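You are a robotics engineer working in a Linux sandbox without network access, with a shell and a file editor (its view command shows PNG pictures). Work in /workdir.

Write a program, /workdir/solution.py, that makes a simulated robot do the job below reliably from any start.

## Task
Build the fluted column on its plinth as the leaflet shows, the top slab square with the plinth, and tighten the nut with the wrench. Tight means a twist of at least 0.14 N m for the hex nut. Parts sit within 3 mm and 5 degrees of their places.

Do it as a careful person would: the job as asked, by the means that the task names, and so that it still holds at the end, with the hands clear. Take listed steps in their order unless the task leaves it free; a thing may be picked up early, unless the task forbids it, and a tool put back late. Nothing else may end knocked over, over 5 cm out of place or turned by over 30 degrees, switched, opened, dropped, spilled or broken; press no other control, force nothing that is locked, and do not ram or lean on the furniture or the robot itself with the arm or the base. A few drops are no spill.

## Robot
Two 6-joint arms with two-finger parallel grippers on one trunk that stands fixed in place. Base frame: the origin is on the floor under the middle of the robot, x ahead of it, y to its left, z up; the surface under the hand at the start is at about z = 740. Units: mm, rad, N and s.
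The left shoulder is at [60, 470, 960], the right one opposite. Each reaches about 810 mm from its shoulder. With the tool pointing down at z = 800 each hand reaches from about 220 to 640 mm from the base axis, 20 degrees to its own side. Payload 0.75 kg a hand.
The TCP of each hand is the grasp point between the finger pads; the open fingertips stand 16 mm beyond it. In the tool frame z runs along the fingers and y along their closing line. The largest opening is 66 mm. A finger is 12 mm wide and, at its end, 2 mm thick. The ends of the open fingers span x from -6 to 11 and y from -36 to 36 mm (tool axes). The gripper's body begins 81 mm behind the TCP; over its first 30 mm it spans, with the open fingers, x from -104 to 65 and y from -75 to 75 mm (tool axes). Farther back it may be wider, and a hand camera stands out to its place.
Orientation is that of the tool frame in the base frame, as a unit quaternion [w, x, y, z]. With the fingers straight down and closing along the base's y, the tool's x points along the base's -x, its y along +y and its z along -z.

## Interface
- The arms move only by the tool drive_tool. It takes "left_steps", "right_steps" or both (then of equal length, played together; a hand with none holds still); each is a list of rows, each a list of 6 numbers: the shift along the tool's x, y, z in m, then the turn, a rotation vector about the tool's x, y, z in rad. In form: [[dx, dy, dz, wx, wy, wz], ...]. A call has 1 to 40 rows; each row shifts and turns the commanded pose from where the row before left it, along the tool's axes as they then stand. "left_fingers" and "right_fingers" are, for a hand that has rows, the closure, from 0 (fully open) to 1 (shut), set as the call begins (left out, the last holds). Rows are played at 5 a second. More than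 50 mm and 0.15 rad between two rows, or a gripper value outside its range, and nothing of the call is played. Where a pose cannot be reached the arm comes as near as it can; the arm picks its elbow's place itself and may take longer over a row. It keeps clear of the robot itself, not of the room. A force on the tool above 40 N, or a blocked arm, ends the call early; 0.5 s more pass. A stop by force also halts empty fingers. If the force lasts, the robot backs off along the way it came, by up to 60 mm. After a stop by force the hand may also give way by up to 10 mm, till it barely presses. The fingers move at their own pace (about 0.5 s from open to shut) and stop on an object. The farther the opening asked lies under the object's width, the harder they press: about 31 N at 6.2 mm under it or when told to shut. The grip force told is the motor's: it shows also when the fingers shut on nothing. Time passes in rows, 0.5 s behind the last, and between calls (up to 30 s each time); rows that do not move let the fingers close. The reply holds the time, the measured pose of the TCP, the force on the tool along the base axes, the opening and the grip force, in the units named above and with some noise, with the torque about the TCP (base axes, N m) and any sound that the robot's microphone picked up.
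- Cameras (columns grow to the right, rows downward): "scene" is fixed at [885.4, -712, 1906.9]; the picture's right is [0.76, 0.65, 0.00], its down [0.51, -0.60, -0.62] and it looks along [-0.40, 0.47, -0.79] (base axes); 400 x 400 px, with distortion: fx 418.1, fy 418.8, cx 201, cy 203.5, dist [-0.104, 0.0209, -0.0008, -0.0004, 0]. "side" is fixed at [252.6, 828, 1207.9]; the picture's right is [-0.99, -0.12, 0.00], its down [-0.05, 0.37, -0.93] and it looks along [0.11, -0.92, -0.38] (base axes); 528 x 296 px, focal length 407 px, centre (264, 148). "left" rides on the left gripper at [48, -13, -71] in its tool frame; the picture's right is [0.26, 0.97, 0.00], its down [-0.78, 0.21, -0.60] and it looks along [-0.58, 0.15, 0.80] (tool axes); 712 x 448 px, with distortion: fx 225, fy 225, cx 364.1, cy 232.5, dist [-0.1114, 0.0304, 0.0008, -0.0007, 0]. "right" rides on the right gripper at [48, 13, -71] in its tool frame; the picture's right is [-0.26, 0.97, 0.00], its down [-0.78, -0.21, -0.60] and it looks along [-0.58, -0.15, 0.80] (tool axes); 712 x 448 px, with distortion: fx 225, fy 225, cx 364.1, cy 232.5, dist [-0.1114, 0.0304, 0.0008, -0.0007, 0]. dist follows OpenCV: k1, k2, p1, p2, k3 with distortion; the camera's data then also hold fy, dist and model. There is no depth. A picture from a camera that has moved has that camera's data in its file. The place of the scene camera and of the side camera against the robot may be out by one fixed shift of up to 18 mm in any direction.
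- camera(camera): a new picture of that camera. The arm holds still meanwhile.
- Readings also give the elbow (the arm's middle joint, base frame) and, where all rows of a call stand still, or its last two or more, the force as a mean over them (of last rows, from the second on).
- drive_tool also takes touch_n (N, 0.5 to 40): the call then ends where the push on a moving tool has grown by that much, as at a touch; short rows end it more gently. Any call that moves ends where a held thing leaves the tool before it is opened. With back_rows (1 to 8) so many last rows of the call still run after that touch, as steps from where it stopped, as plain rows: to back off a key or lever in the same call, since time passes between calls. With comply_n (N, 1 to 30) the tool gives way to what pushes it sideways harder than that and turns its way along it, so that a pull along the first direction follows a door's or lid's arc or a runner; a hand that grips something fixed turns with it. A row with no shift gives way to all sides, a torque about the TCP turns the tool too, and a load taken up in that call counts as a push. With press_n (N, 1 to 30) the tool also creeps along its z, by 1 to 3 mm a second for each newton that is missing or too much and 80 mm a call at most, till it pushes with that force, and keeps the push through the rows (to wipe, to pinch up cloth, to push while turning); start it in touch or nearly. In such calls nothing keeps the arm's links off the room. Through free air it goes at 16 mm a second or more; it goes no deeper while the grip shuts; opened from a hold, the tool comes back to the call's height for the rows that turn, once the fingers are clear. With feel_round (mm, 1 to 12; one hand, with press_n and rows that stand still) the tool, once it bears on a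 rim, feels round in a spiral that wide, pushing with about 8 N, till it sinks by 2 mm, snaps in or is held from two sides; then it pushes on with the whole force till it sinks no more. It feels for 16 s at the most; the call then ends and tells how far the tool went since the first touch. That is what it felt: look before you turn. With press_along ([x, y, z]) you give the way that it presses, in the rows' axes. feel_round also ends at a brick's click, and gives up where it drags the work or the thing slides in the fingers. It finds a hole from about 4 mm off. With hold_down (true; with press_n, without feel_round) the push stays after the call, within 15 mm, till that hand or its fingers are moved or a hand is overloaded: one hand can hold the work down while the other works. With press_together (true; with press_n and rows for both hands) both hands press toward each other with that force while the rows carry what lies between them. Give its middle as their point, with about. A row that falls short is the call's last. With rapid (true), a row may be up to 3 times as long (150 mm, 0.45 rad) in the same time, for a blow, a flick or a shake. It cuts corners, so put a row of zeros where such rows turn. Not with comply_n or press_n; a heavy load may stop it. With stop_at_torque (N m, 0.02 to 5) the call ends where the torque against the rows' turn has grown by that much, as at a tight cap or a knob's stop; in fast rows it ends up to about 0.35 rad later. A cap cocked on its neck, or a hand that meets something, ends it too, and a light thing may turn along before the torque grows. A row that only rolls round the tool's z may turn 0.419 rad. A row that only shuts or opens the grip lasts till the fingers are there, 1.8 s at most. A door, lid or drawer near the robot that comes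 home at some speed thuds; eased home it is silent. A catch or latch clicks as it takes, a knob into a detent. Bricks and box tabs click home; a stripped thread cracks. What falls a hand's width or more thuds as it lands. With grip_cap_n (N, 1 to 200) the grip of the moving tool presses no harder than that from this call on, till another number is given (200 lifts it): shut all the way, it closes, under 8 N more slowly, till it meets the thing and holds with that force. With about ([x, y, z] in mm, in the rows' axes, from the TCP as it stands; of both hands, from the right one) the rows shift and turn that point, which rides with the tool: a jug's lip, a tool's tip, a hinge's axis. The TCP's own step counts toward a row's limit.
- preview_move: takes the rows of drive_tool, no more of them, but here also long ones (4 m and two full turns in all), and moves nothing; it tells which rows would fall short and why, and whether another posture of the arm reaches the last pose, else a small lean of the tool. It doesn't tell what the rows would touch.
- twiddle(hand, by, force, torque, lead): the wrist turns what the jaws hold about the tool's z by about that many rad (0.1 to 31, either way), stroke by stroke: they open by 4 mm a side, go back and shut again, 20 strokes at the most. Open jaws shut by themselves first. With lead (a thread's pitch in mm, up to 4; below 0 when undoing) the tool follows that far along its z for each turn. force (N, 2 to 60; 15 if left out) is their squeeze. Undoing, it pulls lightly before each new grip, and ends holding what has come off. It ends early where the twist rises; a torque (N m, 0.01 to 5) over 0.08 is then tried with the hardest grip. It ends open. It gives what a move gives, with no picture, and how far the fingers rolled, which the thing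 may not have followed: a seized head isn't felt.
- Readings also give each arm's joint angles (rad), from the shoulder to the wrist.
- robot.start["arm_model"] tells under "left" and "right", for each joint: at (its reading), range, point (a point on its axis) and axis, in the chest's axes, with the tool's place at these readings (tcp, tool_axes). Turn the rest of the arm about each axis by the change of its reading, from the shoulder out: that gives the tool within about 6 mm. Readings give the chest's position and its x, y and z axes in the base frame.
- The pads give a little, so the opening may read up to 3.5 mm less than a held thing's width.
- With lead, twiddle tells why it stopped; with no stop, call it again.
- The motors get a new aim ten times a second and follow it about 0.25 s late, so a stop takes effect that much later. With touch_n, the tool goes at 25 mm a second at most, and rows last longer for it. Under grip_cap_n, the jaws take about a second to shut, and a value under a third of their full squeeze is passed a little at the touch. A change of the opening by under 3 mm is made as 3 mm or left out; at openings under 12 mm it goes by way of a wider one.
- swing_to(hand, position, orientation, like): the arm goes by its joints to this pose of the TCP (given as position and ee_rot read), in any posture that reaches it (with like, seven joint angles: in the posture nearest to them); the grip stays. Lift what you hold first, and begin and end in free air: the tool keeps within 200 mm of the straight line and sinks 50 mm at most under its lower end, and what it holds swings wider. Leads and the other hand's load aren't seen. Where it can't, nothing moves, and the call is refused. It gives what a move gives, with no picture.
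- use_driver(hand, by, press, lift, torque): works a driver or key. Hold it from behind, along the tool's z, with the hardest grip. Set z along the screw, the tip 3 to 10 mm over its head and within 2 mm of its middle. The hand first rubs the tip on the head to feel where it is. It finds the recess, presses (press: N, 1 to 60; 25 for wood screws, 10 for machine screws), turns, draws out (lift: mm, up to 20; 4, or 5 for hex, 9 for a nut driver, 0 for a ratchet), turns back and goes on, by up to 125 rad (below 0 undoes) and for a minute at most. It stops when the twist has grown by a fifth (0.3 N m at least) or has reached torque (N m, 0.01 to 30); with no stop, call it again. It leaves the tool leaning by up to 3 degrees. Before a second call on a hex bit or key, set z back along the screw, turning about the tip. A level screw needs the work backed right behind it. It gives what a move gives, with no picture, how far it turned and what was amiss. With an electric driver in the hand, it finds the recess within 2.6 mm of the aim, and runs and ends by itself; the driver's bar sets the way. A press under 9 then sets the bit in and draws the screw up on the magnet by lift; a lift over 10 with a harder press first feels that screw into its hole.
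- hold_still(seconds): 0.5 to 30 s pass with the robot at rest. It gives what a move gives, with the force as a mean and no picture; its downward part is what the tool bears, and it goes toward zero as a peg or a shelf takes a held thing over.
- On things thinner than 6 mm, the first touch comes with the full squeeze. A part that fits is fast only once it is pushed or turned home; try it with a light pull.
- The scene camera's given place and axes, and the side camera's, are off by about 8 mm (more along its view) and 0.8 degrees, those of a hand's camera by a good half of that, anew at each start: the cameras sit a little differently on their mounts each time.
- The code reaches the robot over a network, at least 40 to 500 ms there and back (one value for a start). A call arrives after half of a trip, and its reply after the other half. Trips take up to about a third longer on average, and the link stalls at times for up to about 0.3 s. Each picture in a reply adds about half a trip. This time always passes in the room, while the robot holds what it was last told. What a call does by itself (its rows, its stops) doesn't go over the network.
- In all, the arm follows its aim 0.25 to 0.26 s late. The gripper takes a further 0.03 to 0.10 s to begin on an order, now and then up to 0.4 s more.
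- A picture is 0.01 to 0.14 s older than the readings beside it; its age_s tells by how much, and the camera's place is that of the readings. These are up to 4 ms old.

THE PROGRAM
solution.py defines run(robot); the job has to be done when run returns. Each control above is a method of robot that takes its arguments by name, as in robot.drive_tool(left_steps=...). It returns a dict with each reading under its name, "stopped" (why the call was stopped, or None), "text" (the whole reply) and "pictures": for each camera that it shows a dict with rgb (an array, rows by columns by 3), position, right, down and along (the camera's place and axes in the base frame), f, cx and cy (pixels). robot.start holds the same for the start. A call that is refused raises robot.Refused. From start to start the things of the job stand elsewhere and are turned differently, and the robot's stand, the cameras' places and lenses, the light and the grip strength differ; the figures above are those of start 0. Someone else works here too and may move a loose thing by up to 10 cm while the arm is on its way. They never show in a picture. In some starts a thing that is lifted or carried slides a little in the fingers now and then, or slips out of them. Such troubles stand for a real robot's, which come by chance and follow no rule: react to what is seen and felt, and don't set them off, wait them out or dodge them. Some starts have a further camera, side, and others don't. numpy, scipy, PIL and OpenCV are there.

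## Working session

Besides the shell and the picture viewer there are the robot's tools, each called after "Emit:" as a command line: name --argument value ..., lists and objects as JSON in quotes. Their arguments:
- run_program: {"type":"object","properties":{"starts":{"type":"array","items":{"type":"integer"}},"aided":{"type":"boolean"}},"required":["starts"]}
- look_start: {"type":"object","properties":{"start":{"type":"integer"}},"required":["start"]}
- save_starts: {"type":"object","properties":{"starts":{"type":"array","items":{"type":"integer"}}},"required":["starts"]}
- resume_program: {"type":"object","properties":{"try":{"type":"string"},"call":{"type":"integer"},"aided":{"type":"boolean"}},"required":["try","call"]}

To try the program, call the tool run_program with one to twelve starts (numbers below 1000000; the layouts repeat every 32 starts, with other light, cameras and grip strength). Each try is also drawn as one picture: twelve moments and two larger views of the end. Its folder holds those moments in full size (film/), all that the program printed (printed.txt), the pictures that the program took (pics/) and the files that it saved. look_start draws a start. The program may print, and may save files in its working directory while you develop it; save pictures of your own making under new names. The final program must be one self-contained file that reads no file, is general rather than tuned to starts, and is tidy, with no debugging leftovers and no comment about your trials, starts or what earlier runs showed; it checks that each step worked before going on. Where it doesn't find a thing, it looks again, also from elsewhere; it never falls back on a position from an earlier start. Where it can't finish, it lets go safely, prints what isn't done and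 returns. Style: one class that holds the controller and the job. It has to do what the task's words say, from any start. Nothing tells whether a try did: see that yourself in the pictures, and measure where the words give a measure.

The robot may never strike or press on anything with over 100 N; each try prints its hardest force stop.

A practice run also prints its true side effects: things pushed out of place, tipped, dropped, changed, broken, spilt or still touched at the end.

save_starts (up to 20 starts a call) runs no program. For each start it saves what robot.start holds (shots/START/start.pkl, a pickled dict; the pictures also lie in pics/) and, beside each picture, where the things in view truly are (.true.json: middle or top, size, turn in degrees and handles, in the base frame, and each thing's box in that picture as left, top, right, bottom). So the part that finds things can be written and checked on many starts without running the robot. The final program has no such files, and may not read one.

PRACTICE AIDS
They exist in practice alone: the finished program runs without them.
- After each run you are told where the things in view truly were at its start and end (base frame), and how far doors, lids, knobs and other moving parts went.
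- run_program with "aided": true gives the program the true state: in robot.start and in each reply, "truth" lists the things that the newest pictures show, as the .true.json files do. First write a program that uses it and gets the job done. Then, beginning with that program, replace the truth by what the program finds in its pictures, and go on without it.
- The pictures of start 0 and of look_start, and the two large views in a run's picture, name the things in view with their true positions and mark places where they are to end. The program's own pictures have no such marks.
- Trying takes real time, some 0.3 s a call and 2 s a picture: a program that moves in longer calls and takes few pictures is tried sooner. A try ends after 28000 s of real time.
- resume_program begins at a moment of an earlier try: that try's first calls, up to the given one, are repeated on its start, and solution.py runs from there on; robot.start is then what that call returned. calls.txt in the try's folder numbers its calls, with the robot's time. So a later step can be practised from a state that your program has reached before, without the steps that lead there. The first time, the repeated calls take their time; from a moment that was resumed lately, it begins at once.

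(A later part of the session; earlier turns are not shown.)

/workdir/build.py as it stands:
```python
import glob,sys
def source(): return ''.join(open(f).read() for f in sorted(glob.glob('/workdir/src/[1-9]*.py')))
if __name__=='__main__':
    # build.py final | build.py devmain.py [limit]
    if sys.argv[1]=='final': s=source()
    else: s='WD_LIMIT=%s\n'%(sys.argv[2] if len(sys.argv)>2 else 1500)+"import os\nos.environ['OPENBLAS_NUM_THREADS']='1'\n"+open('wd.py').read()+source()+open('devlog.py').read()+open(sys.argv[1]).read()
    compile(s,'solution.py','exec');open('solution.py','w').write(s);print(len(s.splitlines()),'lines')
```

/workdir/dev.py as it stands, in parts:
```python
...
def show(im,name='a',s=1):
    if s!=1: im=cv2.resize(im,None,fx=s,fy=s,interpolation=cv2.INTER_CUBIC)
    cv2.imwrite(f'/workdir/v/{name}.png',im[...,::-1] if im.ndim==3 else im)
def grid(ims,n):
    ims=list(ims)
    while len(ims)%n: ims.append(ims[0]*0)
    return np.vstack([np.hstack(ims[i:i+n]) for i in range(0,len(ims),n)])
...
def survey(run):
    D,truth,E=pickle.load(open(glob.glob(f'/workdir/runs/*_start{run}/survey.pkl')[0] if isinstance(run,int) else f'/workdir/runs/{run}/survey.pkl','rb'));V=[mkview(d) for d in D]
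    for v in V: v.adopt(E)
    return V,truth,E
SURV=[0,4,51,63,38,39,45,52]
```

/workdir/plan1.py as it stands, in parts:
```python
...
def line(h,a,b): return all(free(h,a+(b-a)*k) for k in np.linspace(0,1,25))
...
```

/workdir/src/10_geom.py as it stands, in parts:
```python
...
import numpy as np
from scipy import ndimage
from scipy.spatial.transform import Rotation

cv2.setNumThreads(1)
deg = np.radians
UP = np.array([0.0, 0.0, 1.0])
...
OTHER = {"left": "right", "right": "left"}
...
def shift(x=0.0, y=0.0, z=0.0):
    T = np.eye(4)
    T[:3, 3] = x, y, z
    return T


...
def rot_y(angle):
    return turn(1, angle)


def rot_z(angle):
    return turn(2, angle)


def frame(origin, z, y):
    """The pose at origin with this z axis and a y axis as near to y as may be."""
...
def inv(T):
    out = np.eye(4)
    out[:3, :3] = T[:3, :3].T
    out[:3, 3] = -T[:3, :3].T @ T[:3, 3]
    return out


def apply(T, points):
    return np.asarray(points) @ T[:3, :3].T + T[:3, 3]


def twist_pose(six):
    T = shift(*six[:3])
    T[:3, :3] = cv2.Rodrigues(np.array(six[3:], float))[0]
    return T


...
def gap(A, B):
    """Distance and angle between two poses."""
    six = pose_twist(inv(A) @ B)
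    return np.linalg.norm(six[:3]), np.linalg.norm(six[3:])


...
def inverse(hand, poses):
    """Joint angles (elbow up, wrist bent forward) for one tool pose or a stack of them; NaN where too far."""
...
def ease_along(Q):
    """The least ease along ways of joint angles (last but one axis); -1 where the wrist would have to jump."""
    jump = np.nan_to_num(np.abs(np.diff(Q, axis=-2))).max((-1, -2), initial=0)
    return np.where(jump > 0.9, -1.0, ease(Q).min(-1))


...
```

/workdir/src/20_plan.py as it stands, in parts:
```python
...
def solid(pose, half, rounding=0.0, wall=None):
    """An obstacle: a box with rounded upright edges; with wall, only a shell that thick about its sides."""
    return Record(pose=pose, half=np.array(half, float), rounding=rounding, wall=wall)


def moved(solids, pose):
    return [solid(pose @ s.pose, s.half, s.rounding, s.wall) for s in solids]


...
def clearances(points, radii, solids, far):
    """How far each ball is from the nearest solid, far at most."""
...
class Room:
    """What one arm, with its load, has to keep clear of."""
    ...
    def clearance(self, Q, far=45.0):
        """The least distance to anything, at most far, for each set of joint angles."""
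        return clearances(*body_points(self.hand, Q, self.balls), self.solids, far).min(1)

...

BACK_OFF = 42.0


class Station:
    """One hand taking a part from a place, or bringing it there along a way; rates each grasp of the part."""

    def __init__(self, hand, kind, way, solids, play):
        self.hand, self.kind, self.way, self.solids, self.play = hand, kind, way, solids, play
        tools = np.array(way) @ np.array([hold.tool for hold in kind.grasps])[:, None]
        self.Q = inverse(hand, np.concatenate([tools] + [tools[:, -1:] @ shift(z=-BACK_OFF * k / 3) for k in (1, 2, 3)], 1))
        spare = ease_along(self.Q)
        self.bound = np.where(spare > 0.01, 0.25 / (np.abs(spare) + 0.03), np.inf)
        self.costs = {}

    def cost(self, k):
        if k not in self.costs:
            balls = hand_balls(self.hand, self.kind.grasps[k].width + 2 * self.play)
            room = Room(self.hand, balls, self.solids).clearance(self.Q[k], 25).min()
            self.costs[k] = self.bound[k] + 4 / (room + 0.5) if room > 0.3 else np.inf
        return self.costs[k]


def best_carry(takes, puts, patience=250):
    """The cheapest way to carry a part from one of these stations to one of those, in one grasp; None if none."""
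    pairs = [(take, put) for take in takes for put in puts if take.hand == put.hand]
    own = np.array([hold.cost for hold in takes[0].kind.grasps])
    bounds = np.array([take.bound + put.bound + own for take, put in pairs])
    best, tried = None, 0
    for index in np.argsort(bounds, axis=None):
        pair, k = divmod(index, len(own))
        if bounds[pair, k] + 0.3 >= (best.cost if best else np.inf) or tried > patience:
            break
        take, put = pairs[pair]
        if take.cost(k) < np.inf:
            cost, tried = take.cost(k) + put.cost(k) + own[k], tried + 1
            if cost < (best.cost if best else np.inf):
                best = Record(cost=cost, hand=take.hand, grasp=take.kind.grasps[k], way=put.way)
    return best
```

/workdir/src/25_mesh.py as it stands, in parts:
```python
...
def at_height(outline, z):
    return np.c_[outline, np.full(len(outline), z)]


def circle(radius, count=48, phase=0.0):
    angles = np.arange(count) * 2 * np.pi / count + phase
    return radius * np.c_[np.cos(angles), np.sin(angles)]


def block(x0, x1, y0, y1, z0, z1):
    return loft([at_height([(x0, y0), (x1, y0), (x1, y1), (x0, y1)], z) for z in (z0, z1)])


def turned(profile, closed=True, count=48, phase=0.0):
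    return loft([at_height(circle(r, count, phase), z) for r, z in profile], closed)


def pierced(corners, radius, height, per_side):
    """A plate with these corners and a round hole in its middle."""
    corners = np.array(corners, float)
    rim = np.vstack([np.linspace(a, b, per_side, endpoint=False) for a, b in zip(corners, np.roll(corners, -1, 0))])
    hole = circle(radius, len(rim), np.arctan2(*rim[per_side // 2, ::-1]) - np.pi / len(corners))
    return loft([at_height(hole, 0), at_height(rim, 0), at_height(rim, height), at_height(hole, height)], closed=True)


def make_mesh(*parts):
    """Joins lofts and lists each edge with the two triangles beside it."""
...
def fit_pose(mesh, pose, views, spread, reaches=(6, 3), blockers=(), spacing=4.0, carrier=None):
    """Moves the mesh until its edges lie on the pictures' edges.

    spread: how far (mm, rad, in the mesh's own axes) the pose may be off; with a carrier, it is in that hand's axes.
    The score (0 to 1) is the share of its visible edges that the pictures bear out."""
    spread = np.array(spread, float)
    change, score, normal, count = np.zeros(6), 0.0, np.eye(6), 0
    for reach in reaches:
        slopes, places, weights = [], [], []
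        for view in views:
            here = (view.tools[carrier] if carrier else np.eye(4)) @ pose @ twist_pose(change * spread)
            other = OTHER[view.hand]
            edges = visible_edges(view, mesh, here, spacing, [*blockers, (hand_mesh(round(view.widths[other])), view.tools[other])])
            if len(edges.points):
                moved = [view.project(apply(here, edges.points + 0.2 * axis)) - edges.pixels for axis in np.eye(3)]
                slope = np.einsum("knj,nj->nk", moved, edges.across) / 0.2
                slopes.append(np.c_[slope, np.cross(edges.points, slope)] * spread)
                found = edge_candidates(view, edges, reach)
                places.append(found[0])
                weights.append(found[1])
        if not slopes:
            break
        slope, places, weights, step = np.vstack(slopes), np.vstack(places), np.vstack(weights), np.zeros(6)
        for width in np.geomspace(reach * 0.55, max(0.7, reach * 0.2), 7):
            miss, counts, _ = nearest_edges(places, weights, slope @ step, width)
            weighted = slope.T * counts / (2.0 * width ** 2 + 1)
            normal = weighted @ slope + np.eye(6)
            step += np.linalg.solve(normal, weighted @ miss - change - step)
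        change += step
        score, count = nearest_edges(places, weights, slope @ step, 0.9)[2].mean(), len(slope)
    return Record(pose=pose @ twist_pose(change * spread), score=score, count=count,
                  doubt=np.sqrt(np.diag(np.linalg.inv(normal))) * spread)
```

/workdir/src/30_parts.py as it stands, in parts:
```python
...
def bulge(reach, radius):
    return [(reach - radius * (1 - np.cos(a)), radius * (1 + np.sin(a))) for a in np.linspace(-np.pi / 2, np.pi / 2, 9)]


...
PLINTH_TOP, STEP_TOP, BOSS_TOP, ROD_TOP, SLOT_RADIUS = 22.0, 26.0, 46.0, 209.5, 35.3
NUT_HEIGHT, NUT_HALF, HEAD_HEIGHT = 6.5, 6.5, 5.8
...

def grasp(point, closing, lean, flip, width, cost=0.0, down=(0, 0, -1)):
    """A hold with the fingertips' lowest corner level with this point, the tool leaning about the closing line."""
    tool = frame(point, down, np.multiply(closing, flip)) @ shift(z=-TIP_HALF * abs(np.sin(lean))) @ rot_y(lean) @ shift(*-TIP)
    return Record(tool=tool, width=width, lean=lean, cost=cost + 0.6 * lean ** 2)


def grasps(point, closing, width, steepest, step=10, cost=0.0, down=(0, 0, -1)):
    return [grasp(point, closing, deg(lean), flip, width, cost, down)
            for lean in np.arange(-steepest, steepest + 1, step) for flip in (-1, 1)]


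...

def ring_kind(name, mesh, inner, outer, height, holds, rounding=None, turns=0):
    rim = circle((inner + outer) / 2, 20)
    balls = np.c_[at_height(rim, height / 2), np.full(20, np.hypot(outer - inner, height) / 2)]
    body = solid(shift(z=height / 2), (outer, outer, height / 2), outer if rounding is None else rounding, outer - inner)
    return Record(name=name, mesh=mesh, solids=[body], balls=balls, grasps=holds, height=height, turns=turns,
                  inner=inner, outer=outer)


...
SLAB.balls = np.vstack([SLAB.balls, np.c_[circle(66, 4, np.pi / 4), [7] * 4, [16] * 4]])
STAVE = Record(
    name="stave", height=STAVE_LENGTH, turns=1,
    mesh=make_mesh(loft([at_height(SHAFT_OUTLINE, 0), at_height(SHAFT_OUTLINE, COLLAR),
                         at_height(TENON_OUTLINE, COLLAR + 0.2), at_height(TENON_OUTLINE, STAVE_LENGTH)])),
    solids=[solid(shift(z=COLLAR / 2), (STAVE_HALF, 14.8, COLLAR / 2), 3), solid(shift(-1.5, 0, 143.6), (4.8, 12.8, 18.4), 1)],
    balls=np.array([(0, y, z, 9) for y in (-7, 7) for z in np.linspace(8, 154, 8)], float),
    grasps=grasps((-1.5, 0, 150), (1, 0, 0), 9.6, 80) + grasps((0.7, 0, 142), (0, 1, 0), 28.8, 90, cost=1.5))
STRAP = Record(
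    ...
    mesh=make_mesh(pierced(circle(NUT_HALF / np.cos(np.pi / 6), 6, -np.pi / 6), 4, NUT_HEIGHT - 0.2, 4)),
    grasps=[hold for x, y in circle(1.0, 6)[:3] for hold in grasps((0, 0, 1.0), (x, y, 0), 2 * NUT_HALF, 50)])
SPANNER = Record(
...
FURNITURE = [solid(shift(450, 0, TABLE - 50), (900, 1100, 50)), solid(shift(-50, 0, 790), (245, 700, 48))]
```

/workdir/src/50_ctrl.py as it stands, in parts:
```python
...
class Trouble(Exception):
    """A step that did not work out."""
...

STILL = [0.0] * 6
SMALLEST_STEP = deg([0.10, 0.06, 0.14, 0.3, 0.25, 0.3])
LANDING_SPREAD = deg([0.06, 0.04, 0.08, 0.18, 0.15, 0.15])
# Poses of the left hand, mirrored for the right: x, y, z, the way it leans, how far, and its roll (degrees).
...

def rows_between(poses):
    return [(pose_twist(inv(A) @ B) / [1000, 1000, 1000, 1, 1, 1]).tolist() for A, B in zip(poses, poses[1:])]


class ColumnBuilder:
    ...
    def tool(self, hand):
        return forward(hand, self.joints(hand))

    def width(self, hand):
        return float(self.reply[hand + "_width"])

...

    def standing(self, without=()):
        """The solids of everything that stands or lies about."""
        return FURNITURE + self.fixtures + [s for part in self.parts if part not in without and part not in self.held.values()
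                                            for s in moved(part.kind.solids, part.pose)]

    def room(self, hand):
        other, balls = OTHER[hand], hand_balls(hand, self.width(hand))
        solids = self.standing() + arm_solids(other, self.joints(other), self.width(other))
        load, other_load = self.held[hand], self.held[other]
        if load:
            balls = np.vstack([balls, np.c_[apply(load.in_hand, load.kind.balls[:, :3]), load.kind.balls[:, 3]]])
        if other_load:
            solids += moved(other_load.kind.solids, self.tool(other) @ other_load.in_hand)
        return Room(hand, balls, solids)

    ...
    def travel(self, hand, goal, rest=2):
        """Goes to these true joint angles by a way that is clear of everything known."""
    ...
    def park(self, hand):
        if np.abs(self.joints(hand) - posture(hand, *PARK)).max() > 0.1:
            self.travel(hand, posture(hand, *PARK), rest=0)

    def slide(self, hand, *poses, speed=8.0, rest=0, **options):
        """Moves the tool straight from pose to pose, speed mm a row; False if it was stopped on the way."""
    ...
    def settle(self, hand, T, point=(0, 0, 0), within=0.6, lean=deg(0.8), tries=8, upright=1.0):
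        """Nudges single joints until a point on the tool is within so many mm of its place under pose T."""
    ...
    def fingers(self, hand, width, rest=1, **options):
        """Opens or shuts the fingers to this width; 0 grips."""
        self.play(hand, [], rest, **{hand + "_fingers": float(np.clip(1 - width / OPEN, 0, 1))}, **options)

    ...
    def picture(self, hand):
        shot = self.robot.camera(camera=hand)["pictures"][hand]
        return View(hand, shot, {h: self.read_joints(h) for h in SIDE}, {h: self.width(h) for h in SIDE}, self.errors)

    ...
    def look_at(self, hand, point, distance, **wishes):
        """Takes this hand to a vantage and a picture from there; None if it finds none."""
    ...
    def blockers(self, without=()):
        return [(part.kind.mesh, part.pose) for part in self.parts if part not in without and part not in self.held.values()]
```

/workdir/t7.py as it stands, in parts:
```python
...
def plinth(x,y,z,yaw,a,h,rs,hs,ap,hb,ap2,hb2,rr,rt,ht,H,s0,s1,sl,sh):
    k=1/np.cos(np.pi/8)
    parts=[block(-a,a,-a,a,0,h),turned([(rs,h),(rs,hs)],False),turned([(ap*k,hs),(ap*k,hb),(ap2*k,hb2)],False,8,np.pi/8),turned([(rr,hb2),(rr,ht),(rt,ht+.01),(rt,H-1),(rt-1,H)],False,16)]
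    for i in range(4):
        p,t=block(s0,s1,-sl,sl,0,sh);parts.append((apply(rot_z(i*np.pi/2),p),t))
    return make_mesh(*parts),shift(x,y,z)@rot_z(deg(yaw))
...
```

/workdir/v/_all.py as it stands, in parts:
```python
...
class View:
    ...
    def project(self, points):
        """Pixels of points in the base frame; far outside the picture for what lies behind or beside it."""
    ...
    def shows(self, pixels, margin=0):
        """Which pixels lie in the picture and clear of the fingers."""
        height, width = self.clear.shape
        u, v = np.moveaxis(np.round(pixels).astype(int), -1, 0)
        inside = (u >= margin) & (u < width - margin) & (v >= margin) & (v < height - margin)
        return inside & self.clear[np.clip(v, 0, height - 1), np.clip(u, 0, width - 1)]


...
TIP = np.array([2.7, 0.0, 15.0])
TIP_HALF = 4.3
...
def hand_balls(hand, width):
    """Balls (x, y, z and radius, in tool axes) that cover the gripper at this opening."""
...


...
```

View /workdir/v/a.png

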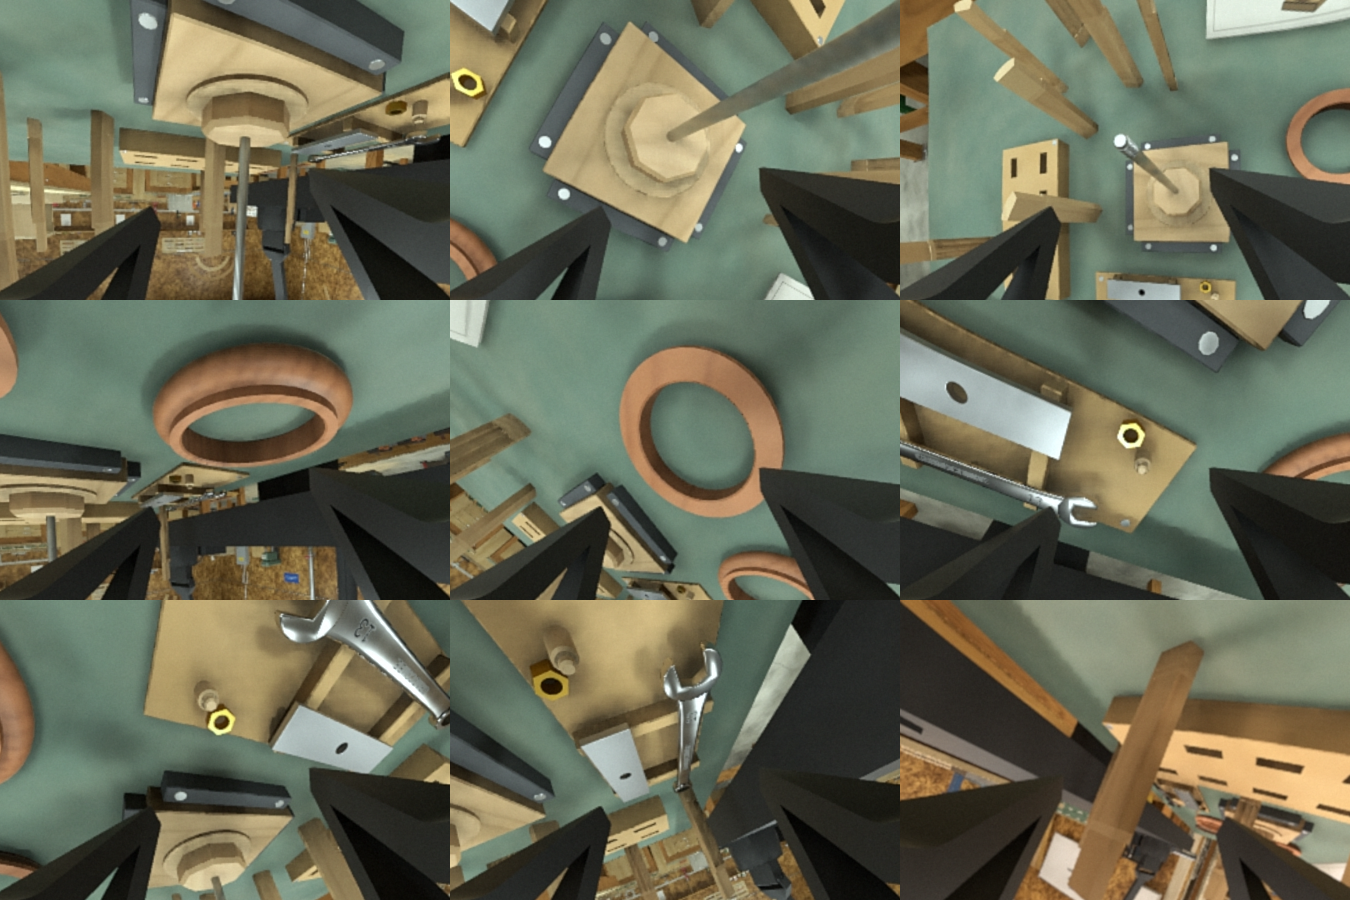

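```bash
cd /workdir && ls runs/008_start0 runs/008_start0/pics | head -30; head -12 runs/008_start0/calls.txt; cat runs/008_start0/printed.txt; df -h /workdir | tail -1; python3 - <<'E'
from dev import *
for n in SURV:
    V,truth,E=survey(n)
    print(n,[(t['name'][:6],t['centre'],t['yaw'],t['tilt']) for t in truth if t['name'] in('column plinth','hex nut','steel strap')],len(truth))
E
```

```text
runs/008_start0:
calls.txt
film
film.png
pics
printed.txt
solution.py
survey.pkl

runs/008_start0/pics:
000_left.json
000_left.png
000_right.json
000_right.png
000_scene.json
000_scene.png
000_side.json
000_side.png
011_left.json
011_left.png
015_left.json
015_left.png
018_left.json
018_left.png
022_left.json
022_left.png
026_left.json
026_left.png
030_left.json
030_left.png
1 1.5 s drive_tool
2 3.2 s drive_tool
3 4.2 s swing_to
4 4.5 s preview_move
5 7.7 s drive_tool
6 8.8 s swing_to
7 9.1 s preview_move
8 14.3 s drive_tool
9 14.6 s camera
10 15.0 s preview_move
11 19.7 s drive_tool
12 19.9 s camera
views 20 inliers 1631 cpu 2.922529516
70 123.0 4.340475434
/dev/vda        252G  2.4G   79G   3% /
0 [('steel ', [285.0, 40.0, 759.0], -90.0, 0), ('hex nu', [296.0, -43.0, 748.0], -85.0, 0), ('column', [415.0, -10.0, 845.0], -90.0, 0)] 16
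4 [('steel ', [364.0, -306.0, 742.0], 139.0, 0), ('hex nu', [427.0, -94.0, 748.0], -94.0, 0), ('column', [565.0, -60.0, 845.0], -90.0, 0)] 16
51 [('steel ', [392.0, 63.0, 757.0], 97.0, 11), ('hex nu', [390.0, -12.0, 748.0], -91.0, 0), ('column', [515.0, -10.0, 845.0], -90.0, 0)] 16
63 [('steel ', [493.0, -81.0, 742.0], -18.0, 0), ('hex nu', [338.0, 7.0, 748.0], -85.0, 0), ('column', [465.0, 40.0, 845.0], -90.0, 0)] 16
38 [('steel ', [519.0, -228.0, 758.0], -120.0, 0), ('hex nu', [388.0, -28.0, 748.0], -80.0, 0), ('column', [515.0, -10.0, 845.0], -90.0, 0)] 16
39 [('steel ', [487.0, -170.0, 758.0], -109.0, 17), ('hex nu', [286.0, -55.0, 760.0], -99.0, 2), ('column', [415.0, -10.0, 845.0], -90.0, 0)] 16
45 [('steel ', [350.0, 147.0, 756.0], -99.0, 15), ('hex nu', [331.0, 16.0, 748.0], -81.0, 0), ('column', [465.0, 40.0, 845.0], -90.0, 0)] 16
52 [('steel ', [453.0, -205.0, 742.0], 1.0, 0), ('hex nu', [335.0, -155.0, 760.0], -90.0, 0), ('column', [465.0, -110.0, 845.0], -90.0, 0)] 16
```

```bash
cd /workdir && python3 - <<'E'
import re
s=open('src/20_plan.py').read()
s=s[:s.index('BACK_OFF = 42.0')]+'''BACK_OFF = 42.0


class Station:
    """One hand taking a part from a place, or bringing it there along a way; rates each grasp of the part."""

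    def __init__(self, hand, kind, way, solids, play, extra=0.0):
        self.hand, self.kind, self.way, self.solids, self.play = hand, kind, way, solids, play
        tools = np.array(way) @ np.array([hold.tool for hold in kind.grasps])[:, None]
        self.Q = inverse(hand, np.concatenate([tools] + [tools[:, -1:] @ shift(z=-BACK_OFF * k / 3) for k in (1, 2, 3)], 1))
        spare = ease_along(self.Q)
        self.bound = np.where(spare > 0.01, 0.25 / (np.abs(spare) + 0.03), np.inf) + extra
        self.costs = {}

    def cost(self, k):
        if k not in self.costs:
            balls = hand_balls(self.hand, self.kind.grasps[k].width + 2 * self.play)
            balls[:, 3] += np.minimum(0.06 * (TIP[2] - balls[:, 2]), 8)
            room = Room(self.hand, balls, self.solids).clearance(self.Q[k], 12).min()
            self.costs[k] = self.bound[k] + 4 / (room + 0.5) if room > 0.3 else np.inf
        return self.costs[k]


def best_carry(takes, puts, patience=400):
    """The cheapest way to carry a part from one of these stations to one of those, in one grasp; None if none."""
    pairs = [(take, put) for take in takes for put in puts if take.hand == put.hand]
    if not pairs:
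        return None
    own = np.array([hold.cost for hold in takes[0].kind.grasps])
    bounds = np.array([take.bound + put.bound + own for take, put in pairs])
    best = None
    for index in np.argsort(bounds, axis=None):
        pair, k = divmod(index, len(own))
        if bounds[pair, k] + 0.7 >= (best.cost if best else np.inf) or patience < 0:
            break
        take, put = pairs[pair]
        patience -= (k not in take.costs) + (k not in put.costs)
        if take.cost(k) < np.inf and take.cost(k) + put.cost(k) + own[k] < (best.cost if best else np.inf):
            best = Record(cost=take.cost(k) + put.cost(k) + own[k], hand=take.hand, grasp=take.kind.grasps[k],
                          start=take.way[-1], way=put.way)
    return best
'''
open('src/20_plan.py','w').write(s)

s=open('src/25_mesh.py').read()
s=s.replace('''    spread: how far (mm, rad, in the mesh's own axes) the pose may be off; with a carrier, it is in that hand's axes.
    The score (0 to 1) is the share of its visible edges that the pictures bear out."""
    spread = np.array(spread, float)
''','''    spread: how far (mm, rad, in the mesh's own axes) the pose may be off, or a matrix of six such ways.
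    With a carrier, the pose is in that hand's axes.
    The score (0 to 1) is the share of its visible edges that the pictures bear out."""
    spread = np.diag(spread) if np.ndim(spread) == 1 else spread
''')
s=s.replace('twist_pose(change * spread)','twist_pose(spread @ change)').replace('np.cross(edges.points, slope)] * spread','np.cross(edges.points, slope)] @ spread')
s=s.replace('doubt=np.sqrt(np.diag(np.linalg.inv(normal))) * spread)','doubt=np.sqrt(np.diag(spread @ np.linalg.inv(normal) @ spread.T)))')
s+='''

def spread_about(pivot, spread):
    """The matrix for fit_pose of a spread that is given in the axes of pivot, a pose in the mesh's own."""
    R, arm = pivot[:3, :3], np.cross(pivot[:3, 3], pivot[:3, :3].T).T
    return np.block([[R, arm], [np.zeros((3, 3)), R]]) * spread
'''
open('src/25_mesh.py','w').write(s)

s=open('src/30_parts.py').read()
a=s.index('def grasp(');b=s.index('def ring_kind')
s=s[:a]+'''def grasps(point, closing, width, steepest, cost=0.0, beyond=0.0):
    """Holds with the fingertips' lowest corner level with this point, the tool leaning about the closing line."""
    holds = []
    for lean, flip in itertools.product(deg(np.arange(-steepest, steepest + 1, 10)), (-1, 1)):
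        tip = (frame(point, -UP, np.multiply(closing, flip)) @ shift(z=-TIP_HALF * abs(np.sin(lean))) @ rot_y(lean)
               @ shift(z=beyond * abs(np.sin(lean))))
        holds.append(Record(tool=tip @ shift(*-TIP), width=width, lean=lean, cost=cost + 0.6 * lean ** 2 + 0.8 * max(lean - 0.3, 0)))
    return holds


'''+s[b:]
a=s.index('def ring_kind');b=s.index('STAVE = Record(')
s=s[:a]+'''def ring_kind(name, mesh, inner, outer, height, level, rounding=None, turns=16):
    rim = circle((inner + outer) / 2, 20)
    balls = np.c_[at_height(rim, height / 2), np.full(20, np.hypot(outer - inner, height) / 2)]
    body = solid(shift(z=height / 2), (outer, outer, height / 2), outer if rounding is None else rounding, outer - inner)
    return Record(name=name, mesh=mesh, solids=[body], balls=balls, height=height, turns=turns, inner=inner, outer=outer,
                  level=level, grasps=grasps(((inner + outer) / 2, 0, level), (1, 0, 0), outer - inner, 50))


# turns: in how many ways a part can lie turned about its z and look the same.
BASE_RING = ring_kind("base ring", make_mesh(turned([(42.3, 0), *bulge(57.8, 7.7), (49.2, 15.5), (49.2, 19.6), (42.3, 19.6)])),
                      42.3, 57.8, 20.0, 5.5)
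NECK_RING = ring_kind("neck ring", make_mesh(turned([(39.4, 0), *bulge(49.4, 4.7), (39.4, 9.4)])), 39.4, 49.4, 10.0, 3.0)
FLARED_RING = ring_kind("flared ring", make_mesh(turned([(39.3, 0), (45.5, 0), (55, 13.5), (55, 15.8), (39.3, 15.8)])),
                        39.3, 55.0, 16.0, 9.0)
SLAB = ring_kind("top slab", make_mesh(pierced(circle(57.2 * np.sqrt(2), 4, -np.pi / 4), 39.3, 14, 12)),
                 39.3, 57.2, 14.0, 6.0, rounding=0.0, turns=4)
SLAB.balls = np.vstack([SLAB.balls, np.c_[circle(66, 4, np.pi / 4), [7] * 4, [16] * 4]])
'''+s[b:]
s=s.replace("grasps=grasps((-1.5, 0, 150), (1, 0, 0), 9.6, 80) + grasps((0.7, 0, 142), (0, 1, 0), 28.8, 90, cost=1.5))",
"grasps=grasps((-1.5, 0, 152), (1, 0, 0), 9.6, 70) + grasps((0.7, 0, 152), (0, 1, 0), 28.8, 80, cost=1.5, beyond=3.5))")
s=s.replace("grasps=[hold for x, y in circle(1.0, 6)[:3] for hold in grasps((0, 0, 1.0), (x, y, 0), 2 * NUT_HALF, 50)])","grasps=grasps((0, 0, 1.0), (1, 0, 0), 2 * NUT_HALF, 50))")
open('src/30_parts.py','w').write(s)

s=open('src/50_ctrl.py').read()
a=s.index('    def standing(');b=s.index('    def room(')
s=s[:a]+'''    def standing(self, without=(), sunk=0.0):
        """The solids of everything that stands or lies about, the table and its fixtures sunk by so much."""
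        return moved(FURNITURE + self.fixtures, shift(z=-sunk)) + [
            s for part in self.parts if part not in without and part not in self.held.values() for s in moved(part.kind.solids, part.pose)]

'''+s[b:]
open('src/50_ctrl.py','w').write(s)
E
cat > src/60_carry.py <<'E'

    # ------------------------------------------------------------ carrying

    def takes(self, part):
        """Stations for taking a part from where it lies."""
        solids = self.standing([part], sunk=4) + moved(part.kind.solids, part.pose)
        return [Station(hand, part.kind, [shift(z=LIFT) @ pose, pose], solids, TAKE_PLAY)
                for hand in SIDE for pose in alike(part.kind, part.pose)]

    def puts(self, part, way, extra=0.0, ignoring=()):
        """Stations for bringing a part along a way of its poses."""
        solids = self.standing([part, *ignoring], sunk=4)
        loose = [s for other in self.parts if other is not part and other.fitted is None for s in moved(other.kind.solids, other.pose)]
        if clearances(apply(way[1], part.kind.balls[:, :3]), part.kind.balls[:, 3], loose, 9).min() < 4:
            return []
        return [Station(hand, part.kind, way, solids, PUT_PLAY, extra) for hand in SIDE]

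    def take(self, part, carry):
        """Picks the part up, after a close look at it."""
        hand, hold = carry.hand, carry.grasp
        self.park(OTHER[hand])
        self.fingers(hand, hold.width + 2 * TAKE_PLAY)
        part.pose = carry.start
        self.travel(hand, inverse(hand, part.pose @ hold.tool @ shift(z=-BACK_OFF)))
        self.check(part, [self.picture(hand)], [1.5, 1.5, 0.5, 0.003, 0.003, 0.03])
        T = part.pose @ hold.tool
        self.slide(hand, T @ shift(z=-18))
        self.settle(hand, T @ shift(z=-18), TIP, within=1.5, lean=deg(1.5), tries=3)
        self.slide(hand, T, speed=5, rest=1)
        self.settle(hand, T, TIP, within=0.8, lean=deg(1.0))
        self.fingers(hand, 0, rest=2)
        if not -4.5 < self.width(hand) - hold.width < 4:
            raise Trouble(f"the {part.kind.name} is not between the fingers")
        part.in_hand = inv(self.tool(hand)) @ part.pose
        part.in_hand[1, 3] -= apply(part.in_hand @ hold.tool, TIP)[1]
        part.fitted, self.held[hand] = None, part
        self.slide(hand, shift(z=LIFT) @ self.tool(hand))

    def check(self, part, views, spread, least=0.35):
        """Fits a part's pose to close pictures, which have to show it there."""
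        fit = fit_pose(part.kind.mesh, part.pose, views, spread, (8, 4, 3), self.blockers([part]))
        if fit.score < least:
            raise Trouble(f"the {part.kind.name} is not where it was expected")
        part.pose = fit.pose
        return fit

    def gauge(self, hand, within=0.3):
        """Finds how the load sits in the fingers; the other hand looks too where the own camera leaves doubt."""
        part, views = self.held[hand], [self.picture(hand)]
        expected = part.in_hand
        for attempt in range(3):
            spread = spread_about(inv(expected) @ shift(*TIP), [1.5, 0.7, 1.5, 0.06, 0.05, 0.04])
            fit = fit_pose(part.kind.mesh, expected, views, spread, (12, 6, 3, 3), self.blockers(), carrier=hand)
            part.in_hand = fit.pose
            if fit.score > 0.4 and fit.doubt[:2].max() < within:
                return fit
            if attempt < 2:
                point = apply(self.tool(hand) @ expected, part.kind.mesh.middle * 0.7)
                view = self.look_at(OTHER[hand], point, 110 + part.kind.mesh.radius / 2, unlike=[view.eye for view in views])
                views += [view] if view else []
        if fit.score < 0.3:
            raise Trouble(f"the {part.kind.name} is not to be seen in the hand")
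        return fit

    def guide(self, hand, pose, within=0.6, lean=deg(0.7), speed=5.0, tries=8, upright=0.7):
        """Brings the load straight to this pose."""
        part = self.held[hand]
        T = pose @ inv(part.in_hand)
        if not self.slide(hand, T, speed=speed, rest=1):
            raise Trouble(f"the {part.kind.name} met something: {self.reply['stopped']}")
        return self.settle(hand, T, part.in_hand[:3, 3], within, lean, tries, upright)

    def fetch(self, part, carry):
        """Takes the part to the second pose of its way and finds how it sits in the hand."""
        hand = carry.hand
        self.take(part, carry)
        self.travel(hand, inverse(hand, carry.way[0] @ inv(part.in_hand)))
        if gap(*carry.way[:2])[0] > 1:
            self.slide(hand, carry.way[1] @ inv(part.in_hand), speed=14, rest=2)
        self.gauge(hand)

    def let_go(self, hand, resting):
        """Opens the fingers a little, backs them off the load and checks that it has come to rest at that pose."""
        part = self.held[hand]
        self.fingers(hand, self.width(hand) + 2 * PUT_PLAY + 2, rest=3)
        part.pose, part.in_hand, self.held[hand] = resting, None, None
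        self.slide(hand, self.tool(hand) @ shift(z=-BACK_OFF), speed=7, rest=2)
        return self.check(part, [self.picture(hand)], [1.0, 1.0, 3.0, 0.01, 0.01, 0.03], least=0.0)

    # ------------------------------------------------------------ the steps of the job

    def loose(self, kind):
        return [part for part in self.parts if part.kind is kind and part.fitted is None]

    def on_plinth(self, z):
        return self.plinth.pose @ shift(z=z)

    def plan(self, part, puts):
        carry = best_carry(self.takes(part), puts)
        if not carry:
            raise Trouble(f"no way to carry the {part.kind.name}")
        return carry

    def fit_base_ring(self):
        part = self.loose(BASE_RING)[0]
        carry = self.plan(part, [station for seat in alike(BASE_RING, self.on_plinth(PLINTH_TOP))
                                 for station in self.puts(part, [seat @ shift(z=z) for z in (205, 30, 110, 7, 0)])])
        seat = carry.way[-1]
        self.fetch(part, carry)
        self.guide(carry.hand, seat @ shift(z=7))
        self.guide(carry.hand, seat @ shift(z=1), tries=0)
        self.let_go(carry.hand, seat)
        part.fitted = seat

    def slot(self, k):
        return self.plinth.pose @ rot_z(k * np.pi / 4) @ shift(SLOT_RADIUS, 0, STEP_TOP)

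    def fit_stave(self):
        staves = self.loose(STAVE)
        slots = [self.slot(k) for k in range(8)]
        slots = [slot for slot in slots if all(part.fitted is None or gap(part.fitted, slot)[0] > 8 for part in self.parts)]
        takes = [self.takes(part) for part in staves]
        puts = [[station for drop, extra in ((3, 0), (11, 1))
                 for station in self.puts(staves[0], [slot @ shift(22, 0, 34)] * 2 + [slot @ shift(-0.8, 0, 22), slot @ shift(-0.4, 0, drop)], extra)]
                for slot in slots]
        carries = [[best_carry(take, put, 60) for put in puts] for take in takes]
        costs = np.array([[carry.cost if carry else 50 for carry in row] for row in carries])
        i, j = min(zip(*linear_sum_assignment(costs)), key=lambda pair: costs[pair])
        part, slot, carry = staves[i], slots[j], carries[i][j]
        if not carry:
            raise Trouble("no way to carry a stave")
        self.fetch(part, carry)
        self.guide(carry.hand, carry.way[2])
        self.guide(carry.hand, carry.way[3], speed=3, tries=0)
        self.let_go(carry.hand, slot)
        part.fitted = slot
E
python3 - <<'E'
s=open('/workdir/src/50_ctrl.py').read()
s=s.replace('''def rows_between(poses):''','''def alike(kind, pose):
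    return [pose @ rot_z(2 * np.pi * k / kind.turns) for k in range(kind.turns)]


def rows_between(poses):''').replace("STILL = [0.0] * 6\n","STILL = [0.0] * 6\nLIFT, TAKE_PLAY, PUT_PLAY = 25.0, 6.5, 3.0\n")
open('/workdir/src/50_ctrl.py','w').write(s)
s=open('/workdir/src/10_geom.py').read()
s=s.replace("from scipy import ndimage\n","from scipy import ndimage\nfrom scipy.optimize import linear_sum_assignment\n")
open('/workdir/src/10_geom.py','w').write(s)
E
python3 -c "
import json
from dev import *
V,truth,E=survey(51)
for t in truth: print(t)
"
```

```text
{'name': 'fluted stave', 'centre': [315.0, 219.0, 821.0], 'size': [13.0, 32.0, 162.0], 'yaw': 34.0, 'tilt': 0, 'foot_top_z': [740.0, 902.0]}
{'name': 'fluted stave', 'centre': [284.0, 157.0, 821.0], 'size': [13.0, 32.0, 162.0], 'yaw': -136.0, 'tilt': 0, 'foot_top_z': [740.0, 902.0]}
{'name': 'fluted stave', 'centre': [536.0, 117.0, 821.0], 'size': [13.0, 32.0, 162.0], 'yaw': 33.0, 'tilt': 0, 'foot_top_z': [740.0, 902.0]}
{'name': 'fluted stave', 'centre': [679.0, 328.0, 821.0], 'size': [13.0, 32.0, 162.0], 'yaw': 4.0, 'tilt': 0, 'foot_top_z': [740.0, 902.0]}
{'name': 'fluted stave', 'centre': [280.0, -181.0, 746.0], 'size': [13.0, 32.0, 162.0], 'yaw': 136.0, 'tilt': 90, 'foot_top_z': [740.0, 753.0]}
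{'name': 'fluted stave', 'centre': [683.0, 262.0, 821.0], 'size': [13.0, 32.0, 162.0], 'yaw': 156.0, 'tilt': 0, 'foot_top_z': [740.0, 902.0]}
{'name': 'fluted stave', 'centre': [491.0, 386.0, 821.0], 'size': [13.0, 32.0, 162.0], 'yaw': 124.0, 'tilt': 0, 'foot_top_z': [740.0, 902.0]}
{'name': 'fluted stave', 'centre': [627.0, 94.0, 821.0], 'size': [13.0, 32.0, 162.0], 'yaw': 82.0, 'tilt': 0, 'foot_top_z': [740.0, 902.0]}
{'name': 'base ring', 'centre': [429.0, -214.0, 750.0], 'size': [115.0, 115.0, 20.0], 'yaw': 116.0, 'tilt': 0, 'foot_top_z': [740.0, 760.0]}
{'name': 'thin neck ring', 'centre': [343.0, -411.0, 745.0], 'size': [98.0, 98.0, 10.0], 'yaw': 34.0, 'tilt': 0, 'foot_top_z': [740.0, 750.0]}
{'name': 'flared ring', 'centre': [610.0, -212.0, 748.0], 'size': [110.0, 110.0, 16.0], 'yaw': 177.0, 'tilt': 0, 'foot_top_z': [740.0, 756.0]}
{'name': 'square top slab', 'centre': [493.0, -404.0, 747.0], 'size': [114.0, 114.0, 14.0], 'yaw': -172.0, 'tilt': 0, 'foot_top_z': [740.0, 754.0]}
{'name': 'steel strap', 'centre': [392.0, 63.0, 757.0], 'size': [104.0, 28.0, 5.0], 'yaw': 97.0, 'tilt': 11, 'foot_top_z': [745.0, 770.0]}
{'name': 'hex nut', 'centre': [390.0, -12.0, 748.0], 'size': [13.0, 15.0, 6.0], 'yaw': -91.0, 'tilt': 0, 'foot_top_z': [745.0, 751.0]}
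{'name': 'spanner', 'centre': [335.0, 40.0, 759.0], 'size': [174.0, 30.0, 9.0], 'yaw': -90.0, 'tilt': 2, 'foot_top_z': [754.0, 764.0], 'handles': [[334.0, 39.0, 759.0]]}
{'name': 'column plinth', 'centre': [515.0, -10.0, 845.0], 'size': [120.0, 120.0, 210.0], 'yaw': -90.0, 'tilt': 0, 'foot_top_z': [740.0, 949.0]}
```

```bash
cd /workdir && cat > t16.py <<'E'
from dev import *
def ortho(V,z,step=2.5):
    X,Y=np.meshgrid(np.arange(150,1000,step),np.arange(700,-700,-step),indexing='ij');P=np.dstack([X,Y,np.full(X.shape,z)])[::-1]
    st=[]
    for v in V:
        u=v.project(P);ok=v.shows(u,2)
        im=cv2.remap(v.rgb,u.astype(np.float32),None,cv2.INTER_LINEAR).astype(np.float32);im[~ok]=np.nan;st.append(im)
    return np.nan_to_num(np.nanmedian(st,0)).astype(np.uint8)
ims=[]
for n in (0,4,38,45,52,63):
    V,truth,E=survey(n);im=ortho(V,741)
    for x in range(200,1000,100): cv2.putText(im,str(x),(0,int((1000-x)/2.5)+3),0,.35,(255,255,0),1);[cv2.circle(im,(int((700-y)/2.5),int((1000-x)/2.5)),1,(255,0,0),-1) for y in range(-600,700,100)]
    for y in range(-600,700,200): cv2.putText(im,str(y),(int((700-y)/2.5)-12,336),0,.35,(255,255,0),1)
    cv2.putText(im,'start %d'%n,(40,15),0,.5,(255,255,255),1);ims.append(im)
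show(grid(ims,2),'a',1.3)
E
python3 t16.py 2>/dev/null
```

```text
(no output)
```

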